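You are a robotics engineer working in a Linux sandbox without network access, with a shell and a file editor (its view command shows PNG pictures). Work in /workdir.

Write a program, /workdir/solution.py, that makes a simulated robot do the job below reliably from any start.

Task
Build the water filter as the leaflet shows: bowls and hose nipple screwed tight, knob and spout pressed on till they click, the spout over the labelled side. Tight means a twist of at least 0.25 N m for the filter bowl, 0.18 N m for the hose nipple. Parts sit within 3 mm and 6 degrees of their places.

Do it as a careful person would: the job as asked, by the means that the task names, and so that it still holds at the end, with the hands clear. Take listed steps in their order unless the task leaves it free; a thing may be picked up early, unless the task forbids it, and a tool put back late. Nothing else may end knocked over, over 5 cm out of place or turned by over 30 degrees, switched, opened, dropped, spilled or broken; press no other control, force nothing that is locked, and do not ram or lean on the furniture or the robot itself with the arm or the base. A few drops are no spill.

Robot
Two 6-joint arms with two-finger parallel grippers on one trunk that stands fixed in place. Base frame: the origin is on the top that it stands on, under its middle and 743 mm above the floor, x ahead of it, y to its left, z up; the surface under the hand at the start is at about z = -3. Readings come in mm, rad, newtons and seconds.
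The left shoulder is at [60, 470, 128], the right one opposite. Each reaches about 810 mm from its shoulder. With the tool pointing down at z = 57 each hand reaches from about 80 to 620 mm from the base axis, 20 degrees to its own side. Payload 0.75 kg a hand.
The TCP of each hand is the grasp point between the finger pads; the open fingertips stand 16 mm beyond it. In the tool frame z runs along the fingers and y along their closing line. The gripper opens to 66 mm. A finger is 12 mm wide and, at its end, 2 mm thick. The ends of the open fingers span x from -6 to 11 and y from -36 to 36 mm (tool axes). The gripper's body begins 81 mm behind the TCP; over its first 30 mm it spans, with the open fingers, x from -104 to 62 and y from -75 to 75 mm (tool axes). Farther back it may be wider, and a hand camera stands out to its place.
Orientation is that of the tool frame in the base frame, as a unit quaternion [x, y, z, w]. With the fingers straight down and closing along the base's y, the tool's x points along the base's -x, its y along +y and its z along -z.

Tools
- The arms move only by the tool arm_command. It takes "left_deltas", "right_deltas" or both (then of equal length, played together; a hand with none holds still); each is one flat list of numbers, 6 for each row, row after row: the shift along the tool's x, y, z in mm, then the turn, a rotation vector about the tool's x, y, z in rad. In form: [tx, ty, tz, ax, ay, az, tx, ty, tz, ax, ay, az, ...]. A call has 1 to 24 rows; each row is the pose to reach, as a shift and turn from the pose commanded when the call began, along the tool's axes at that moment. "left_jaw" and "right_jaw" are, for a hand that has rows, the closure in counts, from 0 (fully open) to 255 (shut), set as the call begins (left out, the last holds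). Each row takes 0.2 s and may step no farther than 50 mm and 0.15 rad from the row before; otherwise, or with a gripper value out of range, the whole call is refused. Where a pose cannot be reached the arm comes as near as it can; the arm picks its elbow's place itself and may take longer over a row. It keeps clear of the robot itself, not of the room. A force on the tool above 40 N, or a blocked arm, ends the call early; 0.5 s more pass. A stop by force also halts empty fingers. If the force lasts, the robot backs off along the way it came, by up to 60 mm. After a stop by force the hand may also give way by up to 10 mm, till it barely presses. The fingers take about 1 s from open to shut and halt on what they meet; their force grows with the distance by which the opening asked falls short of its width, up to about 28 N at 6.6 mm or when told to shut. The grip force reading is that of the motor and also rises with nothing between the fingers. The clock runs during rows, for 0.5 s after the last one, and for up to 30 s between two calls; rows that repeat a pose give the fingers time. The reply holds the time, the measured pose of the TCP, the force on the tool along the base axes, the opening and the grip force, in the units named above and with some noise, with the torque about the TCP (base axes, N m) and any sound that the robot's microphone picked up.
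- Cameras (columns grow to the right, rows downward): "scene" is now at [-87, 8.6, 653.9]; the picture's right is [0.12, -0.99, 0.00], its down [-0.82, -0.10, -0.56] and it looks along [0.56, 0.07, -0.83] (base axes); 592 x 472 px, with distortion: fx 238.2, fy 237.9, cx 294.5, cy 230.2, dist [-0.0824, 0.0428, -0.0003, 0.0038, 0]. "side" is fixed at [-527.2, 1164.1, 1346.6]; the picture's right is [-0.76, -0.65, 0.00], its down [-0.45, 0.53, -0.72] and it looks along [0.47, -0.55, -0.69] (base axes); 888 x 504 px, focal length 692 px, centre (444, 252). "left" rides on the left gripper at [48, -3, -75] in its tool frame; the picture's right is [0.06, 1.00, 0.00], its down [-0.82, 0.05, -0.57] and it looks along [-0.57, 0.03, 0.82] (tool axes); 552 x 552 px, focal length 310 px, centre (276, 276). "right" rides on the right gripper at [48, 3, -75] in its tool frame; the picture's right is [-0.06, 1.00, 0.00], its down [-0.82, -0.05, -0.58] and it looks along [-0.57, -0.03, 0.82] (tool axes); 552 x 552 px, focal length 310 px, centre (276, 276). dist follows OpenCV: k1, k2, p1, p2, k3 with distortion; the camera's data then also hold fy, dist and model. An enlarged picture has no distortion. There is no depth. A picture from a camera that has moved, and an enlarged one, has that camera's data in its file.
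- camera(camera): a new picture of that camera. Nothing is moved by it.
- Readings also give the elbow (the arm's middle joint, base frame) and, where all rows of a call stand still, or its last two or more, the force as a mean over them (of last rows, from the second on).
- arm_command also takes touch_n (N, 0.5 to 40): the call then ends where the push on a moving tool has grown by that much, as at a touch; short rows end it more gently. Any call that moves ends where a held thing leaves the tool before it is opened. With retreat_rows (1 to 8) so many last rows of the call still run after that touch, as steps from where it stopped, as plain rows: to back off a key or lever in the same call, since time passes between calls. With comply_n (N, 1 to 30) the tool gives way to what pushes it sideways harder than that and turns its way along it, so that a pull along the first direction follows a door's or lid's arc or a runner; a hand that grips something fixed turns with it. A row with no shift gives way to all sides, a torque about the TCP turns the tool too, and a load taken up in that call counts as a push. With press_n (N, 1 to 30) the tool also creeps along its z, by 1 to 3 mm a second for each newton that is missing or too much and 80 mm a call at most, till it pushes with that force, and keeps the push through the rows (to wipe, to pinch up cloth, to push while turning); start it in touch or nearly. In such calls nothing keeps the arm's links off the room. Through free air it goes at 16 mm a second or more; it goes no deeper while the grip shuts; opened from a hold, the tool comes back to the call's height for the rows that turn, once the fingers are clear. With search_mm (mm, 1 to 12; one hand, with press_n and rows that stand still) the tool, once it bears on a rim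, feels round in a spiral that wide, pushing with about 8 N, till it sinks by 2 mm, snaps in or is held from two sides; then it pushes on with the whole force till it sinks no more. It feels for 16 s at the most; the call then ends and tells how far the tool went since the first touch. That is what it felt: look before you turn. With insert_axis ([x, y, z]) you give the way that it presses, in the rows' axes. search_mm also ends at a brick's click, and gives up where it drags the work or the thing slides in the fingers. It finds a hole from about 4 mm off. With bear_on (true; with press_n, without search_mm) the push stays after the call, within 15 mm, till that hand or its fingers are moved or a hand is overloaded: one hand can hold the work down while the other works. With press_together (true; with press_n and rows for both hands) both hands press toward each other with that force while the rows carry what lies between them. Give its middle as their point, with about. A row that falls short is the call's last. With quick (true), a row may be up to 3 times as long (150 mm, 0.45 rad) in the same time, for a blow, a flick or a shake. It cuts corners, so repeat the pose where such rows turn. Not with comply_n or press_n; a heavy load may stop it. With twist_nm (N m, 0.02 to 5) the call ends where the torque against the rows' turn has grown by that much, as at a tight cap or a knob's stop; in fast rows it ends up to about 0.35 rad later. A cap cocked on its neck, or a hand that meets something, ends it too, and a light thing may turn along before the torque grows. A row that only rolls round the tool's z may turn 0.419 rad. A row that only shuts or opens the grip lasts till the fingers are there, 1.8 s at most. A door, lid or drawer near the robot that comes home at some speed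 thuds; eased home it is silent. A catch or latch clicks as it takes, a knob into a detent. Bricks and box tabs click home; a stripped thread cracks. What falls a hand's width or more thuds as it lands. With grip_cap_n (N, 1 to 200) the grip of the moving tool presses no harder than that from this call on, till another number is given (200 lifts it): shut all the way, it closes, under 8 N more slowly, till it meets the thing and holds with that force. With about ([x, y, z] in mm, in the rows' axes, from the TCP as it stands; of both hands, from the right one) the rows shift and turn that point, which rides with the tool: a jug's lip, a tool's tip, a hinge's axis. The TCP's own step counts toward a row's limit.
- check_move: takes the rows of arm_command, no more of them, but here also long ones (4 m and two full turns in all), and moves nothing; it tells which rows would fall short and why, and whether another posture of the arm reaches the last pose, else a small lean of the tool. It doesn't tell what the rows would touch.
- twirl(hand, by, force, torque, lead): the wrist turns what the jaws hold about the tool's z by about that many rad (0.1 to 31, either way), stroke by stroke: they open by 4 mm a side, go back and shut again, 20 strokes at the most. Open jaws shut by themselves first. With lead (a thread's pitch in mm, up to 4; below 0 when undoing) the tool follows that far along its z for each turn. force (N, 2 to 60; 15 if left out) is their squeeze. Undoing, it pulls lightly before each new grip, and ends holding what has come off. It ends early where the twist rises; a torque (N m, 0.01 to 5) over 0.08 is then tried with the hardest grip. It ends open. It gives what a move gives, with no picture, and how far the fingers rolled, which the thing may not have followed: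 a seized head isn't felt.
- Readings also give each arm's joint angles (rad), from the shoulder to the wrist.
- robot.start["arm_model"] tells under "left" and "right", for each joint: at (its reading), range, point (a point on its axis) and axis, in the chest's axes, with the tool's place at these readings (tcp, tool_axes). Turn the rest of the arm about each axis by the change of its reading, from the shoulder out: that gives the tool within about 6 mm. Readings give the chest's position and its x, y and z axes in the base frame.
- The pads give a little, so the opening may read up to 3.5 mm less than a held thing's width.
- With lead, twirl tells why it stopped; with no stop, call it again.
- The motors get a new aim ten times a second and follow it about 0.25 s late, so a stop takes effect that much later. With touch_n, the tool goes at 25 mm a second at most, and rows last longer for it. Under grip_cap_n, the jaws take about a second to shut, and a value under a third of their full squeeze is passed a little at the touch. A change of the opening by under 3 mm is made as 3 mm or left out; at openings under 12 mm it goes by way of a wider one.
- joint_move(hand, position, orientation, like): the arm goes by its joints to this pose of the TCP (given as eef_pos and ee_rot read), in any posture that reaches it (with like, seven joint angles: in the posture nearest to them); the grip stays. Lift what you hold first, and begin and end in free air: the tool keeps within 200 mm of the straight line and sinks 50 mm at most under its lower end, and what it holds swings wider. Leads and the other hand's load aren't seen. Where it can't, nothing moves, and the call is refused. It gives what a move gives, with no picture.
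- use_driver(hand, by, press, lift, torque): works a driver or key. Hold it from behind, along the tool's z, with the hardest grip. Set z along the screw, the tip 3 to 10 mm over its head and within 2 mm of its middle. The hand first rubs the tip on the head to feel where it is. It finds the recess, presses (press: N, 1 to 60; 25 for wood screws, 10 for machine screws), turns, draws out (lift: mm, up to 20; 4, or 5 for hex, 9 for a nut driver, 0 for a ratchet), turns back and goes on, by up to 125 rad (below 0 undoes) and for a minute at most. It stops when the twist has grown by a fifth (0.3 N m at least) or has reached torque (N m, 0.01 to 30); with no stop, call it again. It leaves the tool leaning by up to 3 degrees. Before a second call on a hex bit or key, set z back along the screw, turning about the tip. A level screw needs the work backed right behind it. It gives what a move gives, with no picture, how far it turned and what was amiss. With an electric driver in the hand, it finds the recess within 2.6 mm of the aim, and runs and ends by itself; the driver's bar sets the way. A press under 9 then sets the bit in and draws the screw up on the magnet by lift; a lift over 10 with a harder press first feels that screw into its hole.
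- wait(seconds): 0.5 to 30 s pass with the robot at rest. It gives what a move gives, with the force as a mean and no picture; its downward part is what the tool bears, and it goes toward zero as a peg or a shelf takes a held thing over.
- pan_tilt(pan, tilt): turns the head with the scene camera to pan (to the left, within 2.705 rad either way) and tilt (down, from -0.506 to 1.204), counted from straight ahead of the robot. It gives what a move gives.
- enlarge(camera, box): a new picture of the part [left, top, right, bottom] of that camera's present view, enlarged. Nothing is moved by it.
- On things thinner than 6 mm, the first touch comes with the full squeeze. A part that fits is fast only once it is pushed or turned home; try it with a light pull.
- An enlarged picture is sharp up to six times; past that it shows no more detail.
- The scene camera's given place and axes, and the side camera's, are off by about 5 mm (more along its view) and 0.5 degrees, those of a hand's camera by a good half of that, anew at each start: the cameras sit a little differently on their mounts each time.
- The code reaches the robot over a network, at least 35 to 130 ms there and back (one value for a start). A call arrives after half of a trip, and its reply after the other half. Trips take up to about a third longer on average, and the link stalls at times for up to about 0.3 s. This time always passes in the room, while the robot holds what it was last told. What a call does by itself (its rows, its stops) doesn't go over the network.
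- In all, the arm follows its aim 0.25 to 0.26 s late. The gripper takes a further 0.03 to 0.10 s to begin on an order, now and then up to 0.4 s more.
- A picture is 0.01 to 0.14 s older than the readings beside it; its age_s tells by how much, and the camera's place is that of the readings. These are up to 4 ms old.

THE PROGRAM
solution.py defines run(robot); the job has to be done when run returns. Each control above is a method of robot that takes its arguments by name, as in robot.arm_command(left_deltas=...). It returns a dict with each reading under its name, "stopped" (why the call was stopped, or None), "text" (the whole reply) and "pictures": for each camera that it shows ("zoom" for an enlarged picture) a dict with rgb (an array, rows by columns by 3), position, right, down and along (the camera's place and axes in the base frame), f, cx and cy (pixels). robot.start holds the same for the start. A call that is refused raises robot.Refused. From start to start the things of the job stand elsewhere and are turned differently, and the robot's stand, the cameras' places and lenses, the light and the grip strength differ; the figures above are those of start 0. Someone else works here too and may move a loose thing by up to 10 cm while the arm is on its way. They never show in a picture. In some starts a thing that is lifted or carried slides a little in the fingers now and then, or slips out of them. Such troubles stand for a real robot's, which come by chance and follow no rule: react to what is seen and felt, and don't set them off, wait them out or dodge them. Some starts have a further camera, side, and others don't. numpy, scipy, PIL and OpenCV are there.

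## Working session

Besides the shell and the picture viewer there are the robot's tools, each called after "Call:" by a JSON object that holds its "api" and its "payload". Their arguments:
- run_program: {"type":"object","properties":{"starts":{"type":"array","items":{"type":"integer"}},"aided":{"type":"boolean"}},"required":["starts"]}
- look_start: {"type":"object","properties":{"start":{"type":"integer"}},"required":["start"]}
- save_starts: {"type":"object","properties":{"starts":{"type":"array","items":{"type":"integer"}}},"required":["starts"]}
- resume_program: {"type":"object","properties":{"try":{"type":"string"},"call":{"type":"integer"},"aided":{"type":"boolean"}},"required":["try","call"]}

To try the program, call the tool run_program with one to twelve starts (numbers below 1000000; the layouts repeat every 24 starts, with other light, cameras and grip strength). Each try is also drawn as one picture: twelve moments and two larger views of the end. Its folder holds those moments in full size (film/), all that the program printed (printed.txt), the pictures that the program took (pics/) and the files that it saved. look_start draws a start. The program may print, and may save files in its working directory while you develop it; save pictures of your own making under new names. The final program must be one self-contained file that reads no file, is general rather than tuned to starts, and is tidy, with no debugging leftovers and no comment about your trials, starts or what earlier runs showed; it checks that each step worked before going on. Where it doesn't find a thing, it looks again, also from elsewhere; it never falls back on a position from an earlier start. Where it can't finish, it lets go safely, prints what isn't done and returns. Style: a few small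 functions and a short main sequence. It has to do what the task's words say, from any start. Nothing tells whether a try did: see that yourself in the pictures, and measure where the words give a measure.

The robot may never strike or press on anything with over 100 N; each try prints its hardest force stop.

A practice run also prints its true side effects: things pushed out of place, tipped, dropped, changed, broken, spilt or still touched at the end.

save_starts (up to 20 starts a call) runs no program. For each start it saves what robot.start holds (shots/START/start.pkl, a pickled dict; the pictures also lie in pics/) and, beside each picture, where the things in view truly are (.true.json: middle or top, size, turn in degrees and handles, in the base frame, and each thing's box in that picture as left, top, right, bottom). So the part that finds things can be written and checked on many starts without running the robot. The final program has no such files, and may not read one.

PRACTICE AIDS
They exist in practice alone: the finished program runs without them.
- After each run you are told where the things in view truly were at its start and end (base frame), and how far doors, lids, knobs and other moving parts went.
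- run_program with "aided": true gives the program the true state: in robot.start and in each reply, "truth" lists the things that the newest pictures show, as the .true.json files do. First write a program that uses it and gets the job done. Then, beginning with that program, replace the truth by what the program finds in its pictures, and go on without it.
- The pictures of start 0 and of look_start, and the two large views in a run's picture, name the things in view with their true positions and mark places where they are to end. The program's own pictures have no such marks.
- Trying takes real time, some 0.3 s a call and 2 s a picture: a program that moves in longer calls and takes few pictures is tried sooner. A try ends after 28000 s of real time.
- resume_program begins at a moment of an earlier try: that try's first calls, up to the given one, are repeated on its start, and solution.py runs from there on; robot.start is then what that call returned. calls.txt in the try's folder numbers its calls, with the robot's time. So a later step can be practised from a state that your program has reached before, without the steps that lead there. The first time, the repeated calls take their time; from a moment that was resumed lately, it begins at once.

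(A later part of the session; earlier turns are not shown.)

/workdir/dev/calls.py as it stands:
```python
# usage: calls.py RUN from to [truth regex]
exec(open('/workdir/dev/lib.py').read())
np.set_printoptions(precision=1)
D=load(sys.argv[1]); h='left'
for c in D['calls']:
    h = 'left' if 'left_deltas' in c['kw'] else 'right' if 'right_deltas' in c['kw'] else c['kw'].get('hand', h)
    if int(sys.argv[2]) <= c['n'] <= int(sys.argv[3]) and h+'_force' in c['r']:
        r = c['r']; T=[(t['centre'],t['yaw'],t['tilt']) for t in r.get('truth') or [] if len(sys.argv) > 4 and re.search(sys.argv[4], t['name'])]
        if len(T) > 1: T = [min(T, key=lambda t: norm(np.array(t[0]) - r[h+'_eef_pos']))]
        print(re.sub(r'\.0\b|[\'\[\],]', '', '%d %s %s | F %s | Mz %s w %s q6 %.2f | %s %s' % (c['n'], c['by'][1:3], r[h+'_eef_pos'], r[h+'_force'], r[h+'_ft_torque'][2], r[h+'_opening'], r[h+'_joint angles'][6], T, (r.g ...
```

```bash
cd /workdir && ./lg 024_start100 . 170 | sed -n '/STEP 12/,/1303s/p' | grep -v "settle\|head "; python dev/calls.py 024_start100 765 780 bowl | cut -c1-130;  python dev/calls.py 024_start99 519 530 plug | cut -c1-130
```

```text
[717 1203s] === STEP 12 bowl
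[717 1203s] take bowl left [441.5 -102.5 -3.8] lean 0 cost 1.8 tilt 0.75
[736 1234s] SLIP 13.0 bowl
[757 1256s] SLIP 3.1 bowl
[766 1267s] lowered [1.6 -0.8 2.8] F [1.8, -1.0, -0.2]
[775 1276s] lowered [0.2 -0.6 -0.6] F [-0.2, -1.3, 2.2]
765 follow nudge 276.5 121.5 215 | F -0.5 0.3 1.8 | Mz -0.08 w 37.5 q6 0.98 | (283 114 132 -39 1) 
766 follow nudge 277 122.3 214.6 | F 1.8 -1 -0.2 | Mz -0.13 w 37.5 q6 0.98 | (283 115 132 -38 1) 
767 follow glide 276.6 122.8 224.4 | F -1 2.1 -5 | Mz 0.03 w 37.5 q6 0.96 | (284 116 141 -39 1) 
771 follow glide 276.1 121.2 220.8 | F -1 -1.8 2.8 | Mz 0.08 w 37.5 q6 0.96 | (283 114 138 -39 1) 
772 follow nudge 275.9 121.9 219.3 | F 0.3 -3.2 2 | Mz 0.08 w 37.5 q6 0.95 | (282 115 136 -39 2) 
773 follow nudge 276.6 122.2 216.7 | F 2.4 -5.9 2.1 | Mz 0.01 w 37.5 q6 0.96 | (283 115 133 -39 1) 
774 follow nudge 276.2 122.2 214 | F -0.3 -0.3 3 | Mz 0.04 w 37.5 q6 0.97 | (282 115 131 -39 2) 
775 follow nudge 276.3 122.2 211.4 | F -0.2 -1.3 2.2 | Mz 0.16 w 37.5 q6 0.97 | (282 115 128 -39 2) 
776 follow let_go 276.1 122.1 211.3 | F -1.2 -2.1 -1.5 | Mz 0.07 w 37.5 q6 0.97 | (282 115 128 -39 2) 
777 grip let_go 277.1 121.9 212 | F 0.7 -0.5 -0.8 | Mz -0.03 w 59.5 q6 0.97 | (298 118 119 -38 14) 
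778 follow glide 263.4 132 231.5 | F 1.8 -1.6 -3.6 | Mz 0 w 59.5 q6 0.97 | (298 118 119 -38 14) 
779 follow glide 248.8 139.3 252.5 | F 1.2 -0.2 -5 | Mz -0.02 w 59.5 q6 0.96 | (298 118 119 -38 14) 
519 follow nudge 207.4 -148.4 52.9 | F -2 4.1 -0.4 | Mz 0.02 w 31.2 q6 -0.35 | (203 -160 12 -102 0) 
520 follow glide 209.3 -156.7 38.1 | F -4 14.6 0.5 | Mz -0.07 w 31.2 q6 -0.35 | (203 -160 12 -102 0) 
521 follow nudge 207.9 -156.9 38.1 | F 2.5 -6.2 -0.3 | Mz -0.08 w 31.2 q6 -0.35 | (203 -160 12 -102 0) 
522 follow nudge 208.5 -156.9 36.6 | F 3.5 -14.4 0.5 | Mz -0.01 w 31.2 q6 -0.35 | (203 -160 12 -102 0) 
523 follow nudge 206.1 -155.6 37 | F -1.1 2.4 -2.9 | Mz 0.07 w 31.2 q6 -0.35 | (202 -161 12 -100 0) 
524 follow nudge 207 -155.3 30.3 | F 4.9 -12.1 -1.1 | Mz -0.05 w 31.2 q6 -0.35 | (202 -161 12 -100 0) 
525 follow nudge 206.5 -158.2 40 | F -0.2 0.9 -4 | Mz -0.06 w 31.2 q6 -0.35 | (202 -161 12 -100 0) 
526 follow nudge 207.1 -157.8 39 | F 4.8 -15.2 -2.2 | Mz -0.08 w 31.2 q6 -0.35 | (202 -161 12 -100 0) 
527 follow nudge 206.5 -155.9 35.1 | F -0.3 -1.1 -0.9 | Mz -0.02 w 31.2 q6 -0.35 | (202 -161 12 -100 0) 
528 follow nudge 208.4 -157.2 36.9 | F 1.4 -2.1 -0.4 | Mz -0.02 w 31.2 q6 -0.35 | (202 -161 12 -100 0) 
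529 follow nudge 207.8 -156.3 35.1 | F 4.7 -13.4 -1.4 | Mz -0.04 w 31.2 q6 -0.35 | (203 -161 12 -100 0) 
530 grip grasp 206.3 -155.6 33.8 | F 4.2 -13.4 -0.7 | Mz 0.05 w 0 q6 -0.35 | (202 -174 12 -59 0) 
```

```bash
cd /workdir && ls && wc -l src/* && cat build.sh
```

```text
build.sh
dev
lg
mont.py
pics
runs
shots
solution.py
src
src_run020
start0
tmp
  129 src/a_core.py
  307 src/b_see.py
   83 src/c_parts.py
  344 src/d_move.py
  386 src/e_world.py
  290 src/f_handle.py
  270 src/g_job.py
   14 src/x_cal.py
   26 src/x_probe.py
   18 src/x_tiles.py
   93 src/z_dev.py
   20 src/z_drop.py
 1980 total
#!/bin/sh
cd /workdir/src; cat a_core.py b_see.py c_parts.py d_move.py e_world.py f_handle.py g_job.py "$@" > ../solution.py
```

```bash
cd /workdir && cat src/a_core.py src/b_see.py
```

```text
"""Builds the water filter with two arms.

The filter head is the yardstick: both arms and all cameras are calibrated on it, and every part
is then found, taken, measured in the hand, fitted and checked by matching outlines to pictures.
Lengths are in mm, angles in rad, and poses are 4 x 4 matrices.
"""
import itertools
import re
from dataclasses import dataclass

import cv2
import numpy as np
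from numpy.linalg import inv, norm
from scipy.sparse.csgraph import dijkstra
from scipy.spatial.transform import Rotation

X, Y, Z = range(3)
DEG = np.pi / 180
RANDOM = np.random.default_rng(0)


class Trouble(Exception):
    """A step did not work."""


# ------------------------------------------------------------------ poses and fitting

def to_pose(vector):
    """The pose(s) for a shift followed by a rotation vector."""
    vector = np.asarray(vector, float)
    pose = np.tile(np.eye(4), vector.shape[:-1] + (1, 1))
    turns = Rotation.from_rotvec(vector[..., 3:].reshape(-1, 3)).as_matrix()
    pose[..., :3, :3] = turns.reshape(vector.shape[:-1] + (3, 3))
    pose[..., :3, 3] = vector[..., :3]
    return pose


def to_vector(pose):
    turns = Rotation.from_matrix(pose[..., :3, :3].reshape(-1, 3, 3)).as_rotvec()
    return np.concatenate([pose[..., :3, 3], turns.reshape(pose.shape[:-2] + (3,))], -1)


def shift(x=0.0, y=0.0, z=0.0):
    offset = np.stack(np.broadcast_arrays(x, y, z), -1)
    pose = np.tile(np.eye(4), offset.shape[:-1] + (1, 1))
    pose[..., :3, 3] = offset
    return pose


def spin(axis, angle):
    pose = np.tile(np.eye(4), np.shape(angle) + (1, 1))
    a, b = (axis + 1) % 3, (axis + 2) % 3
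    pose[..., a, a] = pose[..., b, b] = np.cos(angle)
    pose[..., b, a], pose[..., a, b] = np.sin(angle), -np.sin(angle)
    return pose


def apply(pose, points):
    """The points (n x 3) carried by the pose(s)."""
    return points @ np.swapaxes(pose[..., :3, :3], -1, -2) + pose[..., None, :3, 3]


def origin(pose):
    return pose[..., :3, 3]


def lean(pose):
    """The angle between a pose's z axis and the vertical."""
    return np.arccos(np.clip(pose[..., 2, 2], -1, 1))


def unit(vectors):
    return vectors / (norm(vectors, axis=-1, keepdims=True) + 1e-9)


def best(entries):
    """The one of some (score, ...) entries that has the highest score."""
    return max(entries, key=lambda entry: entry[0])


def jacobian(function, x, step=1e-4):
    value = function(x)
    return np.stack([function(x + d) - value for d in step * np.eye(len(x))], -1) / step


def solve(misses, x, outlier, rounds=3):
    """Robust least squares for unknowns of unit spread; misses over `outlier` count less."""
    for _ in range(rounds):
        miss, slope = misses(x), jacobian(misses, x)
        weighted = slope.T / (1 + (miss / outlier) ** 2)
        x = x - np.linalg.solve(weighted @ slope + np.eye(len(x)), weighted @ miss + x)
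    return x


# ------------------------------------------------------------------ the arms' kinematics

LOWEST = np.array([-2.2, -1.7, 0.42, -2.0, 0.3, -2.97])
HIGHEST = np.array([2.2, 1.15, 2.95, 2.0, 2.12, 2.97])
SOFTNESS = np.array([0, 0.16, 0.18, 0.2, 0.6, 0]) * DEG  # per N m
ELBOW_OFFSET, LINK, HAND_LENGTH = 59.55, 300.0, 199.7


def frames(q):
    """Elbow, wrist and tool poses, seen from the shoulder, for joint angles q."""
    q = np.moveaxis(q, -1, 0)
    elbow = spin(Z, q[0]) @ spin(Y, q[1]) @ shift(ELBOW_OFFSET, 0, LINK) @ spin(Y, q[2])
    wrist = elbow @ shift(z=LINK) @ spin(Z, q[3]) @ spin(Y, q[4])
    return elbow, wrist, wrist @ spin(Z, q[5]) @ shift(z=HAND_LENGTH)


def joint_angles(tool):
    """The joint angles for tool pose(s) seen from the shoulder; out of reach, the arm is straight."""
    x, y, z = np.moveaxis(origin(tool) - HAND_LENGTH * tool[..., :3, 2], -1, 0)
    upper, skew = np.hypot(ELBOW_OFFSET, LINK), np.arctan2(ELBOW_OFFSET, LINK)
    cosine = (x * x + y * y + z * z - upper ** 2 - LINK ** 2) / (2 * upper * LINK)
    bend = np.arccos(np.clip(cosine, -1, 1))
    swing = np.arctan2(y, x)
    pitch = np.arctan2(np.hypot(x, y), z) - np.arctan2(LINK * np.sin(bend), upper + LINK * np.cos(bend))
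    hand = spin(Y, -pitch - bend) @ spin(Z, -swing) @ tool
    return np.stack([swing, pitch - skew, bend + skew, np.arctan2(hand[..., 1, 2], hand[..., 0, 2]),
                     lean(hand), np.arctan2(hand[..., 2, 1], -hand[..., 2, 0])], -1)


def sag(q, load=0.0):
    """How far the soft joints give way to the arm's weight and to a load, in N, at the tool."""
    def energy(angles):
        return 1e-3 * np.dot([8.4, 8.4, 3.3 + load], [frame[2, 3] for frame in frames(angles)])
    return -jacobian(energy, q) * SOFTNESS


# ------------------------------------------------------------------ shapes
# A piece gives its outline as an eye sees it: points, and normals that point away from the piece.

def circle(count):
    angles = np.arange(count) * 2 * np.pi / count
    return np.c_[np.cos(angles), np.sin(angles), np.zeros(count)]


class Lathe:
    """A solid of revolution about z; its profile (radius, height) runs anticlockwise."""
    GRID = 4

    def __init__(self, profile, centre=(0, 0, 0), tinted=True):
        self.profile, self.centre, self.tinted = np.array(profile, float), np.array(centre, float), tinted
        self.sides = np.roll(self.profile, -1, 0) - self.profile
        self.normals = unit(self.sides[:, ::-1] * [1, -1])
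        self.low = np.array([0, self.profile[:, 1].min() - 1])
        corners = np.round((self.profile - self.low) * self.GRID).astype(np.int32)
        self.section = cv2.fillPoly(np.zeros(corners.max(0)[::-1] + 3, np.uint8), [corners], 1)

    def hides(self, points, eye):
        middle = self.centre + [0, 0, self.profile[:, 1].mean()]
        size, way = norm(self.profile - [0, self.profile[:, 1].mean()], axis=1).max(), unit(eye - points)
        steps = np.maximum(((middle - points) * way).sum(1)[:, None] + np.arange(-size, size, 1.3), 2)
        sight = points[:, None] - self.centre + way[:, None] * steps[..., None]
        cell = (np.stack([np.hypot(sight[..., 0], sight[..., 1]), sight[..., 2]], -1) - self.low) * self.GRID
        cell = np.clip(cell + 0.5, 0, np.array(self.section.shape[::-1]) - 1).astype(int)
        return self.section[cell[..., 1], cell[..., 0]].any(1)

    def outline(self, eye):
        local, up = eye - self.centre, np.array([0, 0, 1.0])
        found = []
        for (r, z), side, before, after in zip(self.profile, self.sides, np.roll(self.normals, 1, 0), self.normals):
            if r > 0 and before[0] * after[1] > before[1] * after[0] + 0.05:
                spokes = circle(int(16 + 1.5 * r))
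                points = spokes * r + up * z
                sight = local - points
                faces = [spokes * n[0] + up * n[1] for n in (before, after)]
                facing = [(face * sight).sum(1) > 0 for face in faces]
                shows = (facing[0] != facing[1]) | (facing[0] & (before @ after < 0.4))
                outward = unit(faces[0] + faces[1])
                normals = unit(np.cross(np.cross(up, spokes), sight))
                normals *= np.sign((normals * outward).sum(1))[:, None]
                found.append(np.c_[points, normals, outward][shows])
            if after[0] > 0.3 and norm(side) > 3:
                cosine = (after[0] * r - after[1] * (local[2] - z)) / (after[0] * norm(local[:2]) + 1e-9)
                steps = [r, z] + np.linspace(0, 1, int(norm(side) / 2.5) + 3)[1:-1, None] * side
                for sign in (-1, 1) if abs(cosine) < 1 else ():
                    angle = np.arctan2(local[1], local[0]) + sign * np.arccos(cosine)
                    plane = np.array([[np.cos(angle), np.sin(angle), 0], up])
                    found.append(np.c_[steps @ plane, np.tile(after @ plane, (len(steps), 2))])
        found = np.vstack(found)
        points = found[:, :3] + self.centre
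        shows = ~self.hides(points + 0.5 * found[:, 6:], eye)
        return points[shows], found[shows, 3:6]


class Block:
    """A flat polygon, or a convex solid of which the given edges may show."""
    tinted = False

    def __init__(self, corners, edges=((0, 1), (1, 2), (2, 3), (3, 0)), spacing=7.0):
        self.corners, self.edges, self.spacing = np.array(corners, float), edges, spacing

    def outline(self, eye):
        found = [np.zeros((0, 6))]
        for a, b in self.corners[np.array(self.edges)]:
            normal = unit(np.cross(b - a, eye - a))
            offsets = (self.corners - a) @ normal
            if offsets.min() > -1e-4 or offsets.max() < 1e-4:
                points = np.linspace(a, b, int(norm(b - a) / self.spacing) + 3)[1:-1]
                found.append(np.c_[points, np.tile(-np.sign(offsets.sum()) * normal, (len(points), 1))])
        return np.hsplit(np.vstack(found), 2)


class Tube:
    """A bent pipe."""
    tinted = False

    def __init__(self, line, radius):
        self.line, self.radius = np.array(line, float), radius

    def outline(self, eye):
        normals = unit(np.cross(np.gradient(self.line, axis=0), eye - self.line))
        normals = np.r_[normals, -normals]
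        return np.r_[self.line, self.line] + self.radius * normals, normals


class Shape:
    """Pieces made to a scale; its core is some points inside the pieces that have its colour."""

    def __init__(self, pieces, colour='', scale=1.0):
        self.pieces, self.colour, self.scale = pieces, colour, scale
        rims = [piece.outline(np.array([x, 0, 400])) for piece in pieces if piece.tinted for x in (-250, 250)]
        core = np.vstack([points - 1.8 * normals for points, normals in rims] or [np.zeros(3)])
        self.core = scale * core[::len(core) // 30 + 1]

    def outline(self, eye):
        points, normals = zip(*(piece.outline(eye / self.scale) for piece in self.pieces))
        return np.vstack(points) * self.scale, np.vstack(normals)

    def hides(self, points, eye):
        solids = [piece for piece in self.pieces if isinstance(piece, Lathe)]
        return np.any([solid.hides(points / self.scale, eye / self.scale) for solid in solids], 0)


def rectangle(x0, x1, y0, y1, z):
    return [(x0, y0, z), (x1, y0, z), (x1, y1, z), (x0, y1, z)]


def finger_section(opening, back):
    """The corners of the left finger's cross-section, so far back from its tip, in tool axes."""
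    return np.array(rectangle(-1.55 - 0.356 * back, 8.61 + 0.195 * back, opening / 2 + 0.12 + 0.098 * back,
                              opening / 2 + 0.94 + 0.461 * back, 17.06 - back))


def fingers(opening, length):
    corners = np.r_[finger_section(opening, 0), finger_section(opening, length)]
    edges = [(k, (k + 1) % 4) for k in range(4)] + [(k, k + 4) for k in range(4)]
    return Shape([Block(corners * [1, side, 1], edges, 1.5) for side in (1, -1)])


# ------------------------------------------------------------------ pictures

COLOURS = {  # hue in degrees, saturation and value: each from, to
    'blue': ((185, 255), (0.35, 1), (0.12, 1)),
    'green': ((75, 175), (0.3, 1), (0.1, 1)),
    'red': ((335, 388), (0.5, 1), (0.15, 1)),
    'orange': ((355, 405), (0.45, 1), (0.2, 1)),
    'black': ((0, 360), (0, 1), (0, 0.3)),
    'grey': ((0, 360), (0, 0.3), (0.13, 0.8)),
    'white': ((0, 360), (0, 0.35), (0.3, 1)),
    '': ((0, 360), (0, 1), (0, 1)),
}


class View:
    """An undistorted picture with the pose of its camera; it should show at `least` that share of a thing."""

    def __init__(self, picture, pose, least=0.7):
        self.pose, self.focal, self.least = pose, picture['f'], least
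        self.centre = np.array([picture['cx'], picture['cy']]) - 0.5
        self.rgb = cv2.GaussianBlur(picture['rgb'].astype(np.float32), (0, 0), 0.8)
        self.clear = np.zeros(self.rgb.shape[:2], np.uint8)
        self.clear[4:-4, 4:-4] = 1
        self.blockers, self.layers = [], {}

    def project(self, points):
        local = (points - origin(self.pose)) @ self.pose[:3, :3]
        return local[..., :2] / np.maximum(local[..., 2:], 5) * self.focal + self.centre

    def density(self, point):
        """Pixels per mm at a point."""
        return self.focal / max((point - origin(self.pose)) @ self.pose[:3, 2], 30)

    def mask(self, corners):
        hull = cv2.convexHull(np.round(self.project(corners)).astype(np.int32))
        cv2.fillConvexPoly(self.clear, hull, 0)
        cv2.polylines(self.clear, [hull], True, 0, int(1.6 * self.density(corners[0])) + 3)

    def read(self, layer, pixels):
        x, y = (np.clip(pixels[..., k] + 0.5, 0, layer.shape[1 - k] - 1).astype(int) for k in (0, 1))
        return layer[y, x]

    def shows(self, points):
        return self.read(self.clear, self.project(points)) > 0

    def tint(self, colour):
        if colour not in self.layers:
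            hue, saturation, value = cv2.split(cv2.cvtColor(self.rgb / 255, cv2.COLOR_RGB2HSV))
            (h0, h1), (s0, s1), (v0, v1) = COLOURS[colour]
            self.layers[colour] = (((hue - h0) % 360 <= h1 - h0) & (s0 <= saturation) & (saturation <= s1)
                                   & (v0 <= value) & (value <= v1))
        return self.layers[colour]

    def agreement(self, pixels, across, blur):
        """From -1 to 1: how well the edges near the pixels run square to the directions `across`."""
        blur = 1.5 ** round(np.log(max(blur, 1)) / np.log(1.5))
        if blur not in self.layers:
            slope = (cv2.Sobel(self.rgb, -1, 1, 0) + 1j * cv2.Sobel(self.rgb, -1, 0, 1)) / 8
            square = (slope ** 2).sum(2)
            sums = np.dstack([square.real, square.imag, (abs(slope) ** 2).sum(2)]).astype(np.float32)
            sums = cv2.GaussianBlur(sums, (0, 0), blur)
            self.layers[blur] = np.int8(np.round(127 * sums[..., :2] / (sums[..., 2:] + 6 + 14 / blur)))
        grain, square = self.read(self.layers[blur], pixels), (across @ [1, 1j]) ** 2 / 127
        return grain[..., 0] * square.real + grain[..., 1] * square.imag

    def outline(self, shape, pose):
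        """The points of the shape's unhidden outline, and its normals in the picture."""
        points, normals = shape.outline(origin(inv(pose) @ self.pose))
        shows = np.ones(len(points), bool)
        for blocker, place in self.blockers:
            seen_from = inv(place)
            shows &= ~blocker.hides(apply(seen_from @ pose, points + 0.5 * normals), origin(seen_from @ self.pose))
        points, normals = points[shows], normals[shows]
        across = self.project(apply(pose, points + 0.1 * normals)) - self.project(apply(pose, points))
        return points, unit(across)


def colour_match(view, shape, poses):
    """Scores, up to 1, for how much of the shape has its colour at each pose."""
    pixels = view.project(apply(poses, shape.core))
    clear = view.read(view.clear, pixels)
    share = (clear * view.read(view.tint(shape.colour), pixels)).sum(-1) / np.maximum(clear.sum(-1), 0.4 * len(shape.core))
    return np.minimum(share / 0.7, 1) if shape.colour else np.ones_like(share)


def match(view, shape, poses, slack):
    """Scores, up to 1, for how well the shape fits the picture at many like poses, within `slack` mm."""
    middle = poses[len(poses) // 2]
    points, across = (column[::len(column) // 90 + 1] for column in view.outline(shape, middle))
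    pixels = view.project(apply(poses, points))
    clear = view.read(view.clear, pixels)
    agreement = (clear * view.agreement(pixels, across, slack * view.density(origin(middle)))).sum(1)
    return agreement / np.maximum(clear.sum(1), max(view.least * len(points), 10)) * colour_match(view, shape, poses)


def search(view, shape, pose, grid, count, slack=1.5):
    """The best `count` scores and poses for the shape, shifted from a pose by each point of a grid."""
    grid = grid[view.shows(grid + apply(pose, shape.core).mean(0))]
    blocks, found = grid // 45 @ [1000, 1, 0], []
    for block in np.unique(blocks):
        poses = shift(*grid[blocks == block].T) @ pose
        poses = poses[colour_match(view, shape, poses) > 0.5]
        if len(poses):
            scores = match(view, shape, poses, slack)
            found.append((scores.max(), poses[scores.argmax()].copy()))
    return [(score, pose) for score, pose in apart(found)[:count] if score > 0.15]


def apart(found, gap=25):
    """The (score, pose, ...) entries, best first, without those that lie close to a better one."""
    kept = []
    for entry in sorted(found, key=lambda entry: -entry[0]):
        if all(norm(origin(entry[1] - other[1])[:2]) > gap for other in kept):
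            kept.append(entry)
    return kept


def hunt(views, shape, pose, spread, frame, slack):
    """A coarse fit: tries ever narrower clouds of poses, spread about `frame` by `spread`."""
    mean, cloud = np.zeros(6), np.diag(spread)
    for share in np.geomspace(slack, 0.7, 7):
        tries = mean + RANDOM.normal(size=(1201, 6)) @ cloud
        tries[600] = mean
        poses = frame @ to_pose(tries) @ inv(frame) @ pose
        kept = tries[np.argsort(sum(match(view, shape, poses, share) for view in views))[-40:]]
        mean, cloud = kept.mean(0), 1.2 * np.linalg.cholesky(np.cov(kept.T) + np.diag(0.02 * spread + 1e-7) ** 2).T
    return frame @ to_pose(mean) @ inv(frame) @ pose


@dataclass
class Edges:
    """Outline points, and where their edges were found in a picture."""
    view: View
    points: np.ndarray
    pixels: np.ndarray
    across: np.ndarray
    density: float
    expected: float

    def misses(self, pose):
        """How far, in mm, the points at this pose lie from their edges."""
        return ((self.view.project(apply(pose, self.points)) - self.pixels) * self.across).sum(1) / self.density


def find_edges(view, shape, pose, reach):
    points, across = view.outline(shape, pose)
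    density = view.density(apply(pose, points).mean(0) if len(points) else origin(pose))
    pixels = view.project(apply(pose, points))
    clear = view.read(view.clear, pixels) > 0
    expected = max(clear.sum(), 0.35 * len(points), 15)
    points, across, pixels = points[clear], across[clear], pixels[clear]
    if not len(points):
        return Edges(view, points, pixels, across, density, expected)
    span = max(1.5, reach * density)
    steps = np.arange(-int(2 * span) - 3, int(2 * span) + 4) / 2
    line = (pixels[:, None] + across[:, None] * steps[:, None]).astype(np.float32)
    colours = cv2.remap(view.rgb, line, None, cv2.INTER_LINEAR, borderMode=cv2.BORDER_REPLICATE)
    jump = norm(colours[:, 4:] - colours[:, :-4], axis=2)
    left, peak, right, steps = jump[:, :-2], jump[:, 1:-1], jump[:, 2:], steps[3:-3]
    merit = (peak >= left) * (peak >= right) * peak / (peak + 15) * (1 - 0.4 * (steps / span) ** 2)
    pick = np.arange(len(points)), merit.argmax(1)
    between = 0.25 * (left - right)[pick] / np.minimum((left - 2 * peak + right)[pick], -1e-6)
    pixels = pixels + across * (steps[pick[1]] + np.clip(between, -0.5, 0.5))[:, None]
    good = (merit[pick] > 0.2) & (view.agreement(pixels, across, 1.5) > 0.2) & (view.read(view.clear, pixels) > 0)
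    return Edges(view, points[good], pixels[good], across[good], density, expected)


def refine(views, shape, pose, spread, frame=None, reaches=(2.5, 1.6, 1.0, 0.6)):
    """Fits a pose to the edges; it is known within `spread` about `frame`. Also gives the share of edges that fit."""
    frame = pose if frame is None else frame
    rest = inv(frame) @ pose

    def posed(x):
        return frame @ to_pose(x * spread) @ rest

    x = np.zeros(6)
    for reach in reaches:
        found = [find_edges(view, shape, posed(x), reach) for view in views]
        grains = [max(0.2, 0.25 * reach, 0.5 / edges.density) for edges in found]
        x = solve(lambda x: np.concatenate([edges.misses(posed(x)) / (1.5 * grain)
                                            for edges, grain in zip(found, grains)]), x, 0.7, 2)
    fits = sum((abs(edges.misses(posed(x))) < 2 * grain).sum() for edges, grain in zip(found, grains))
    return posed(x), fits / sum(edges.expected for edges in found)
```

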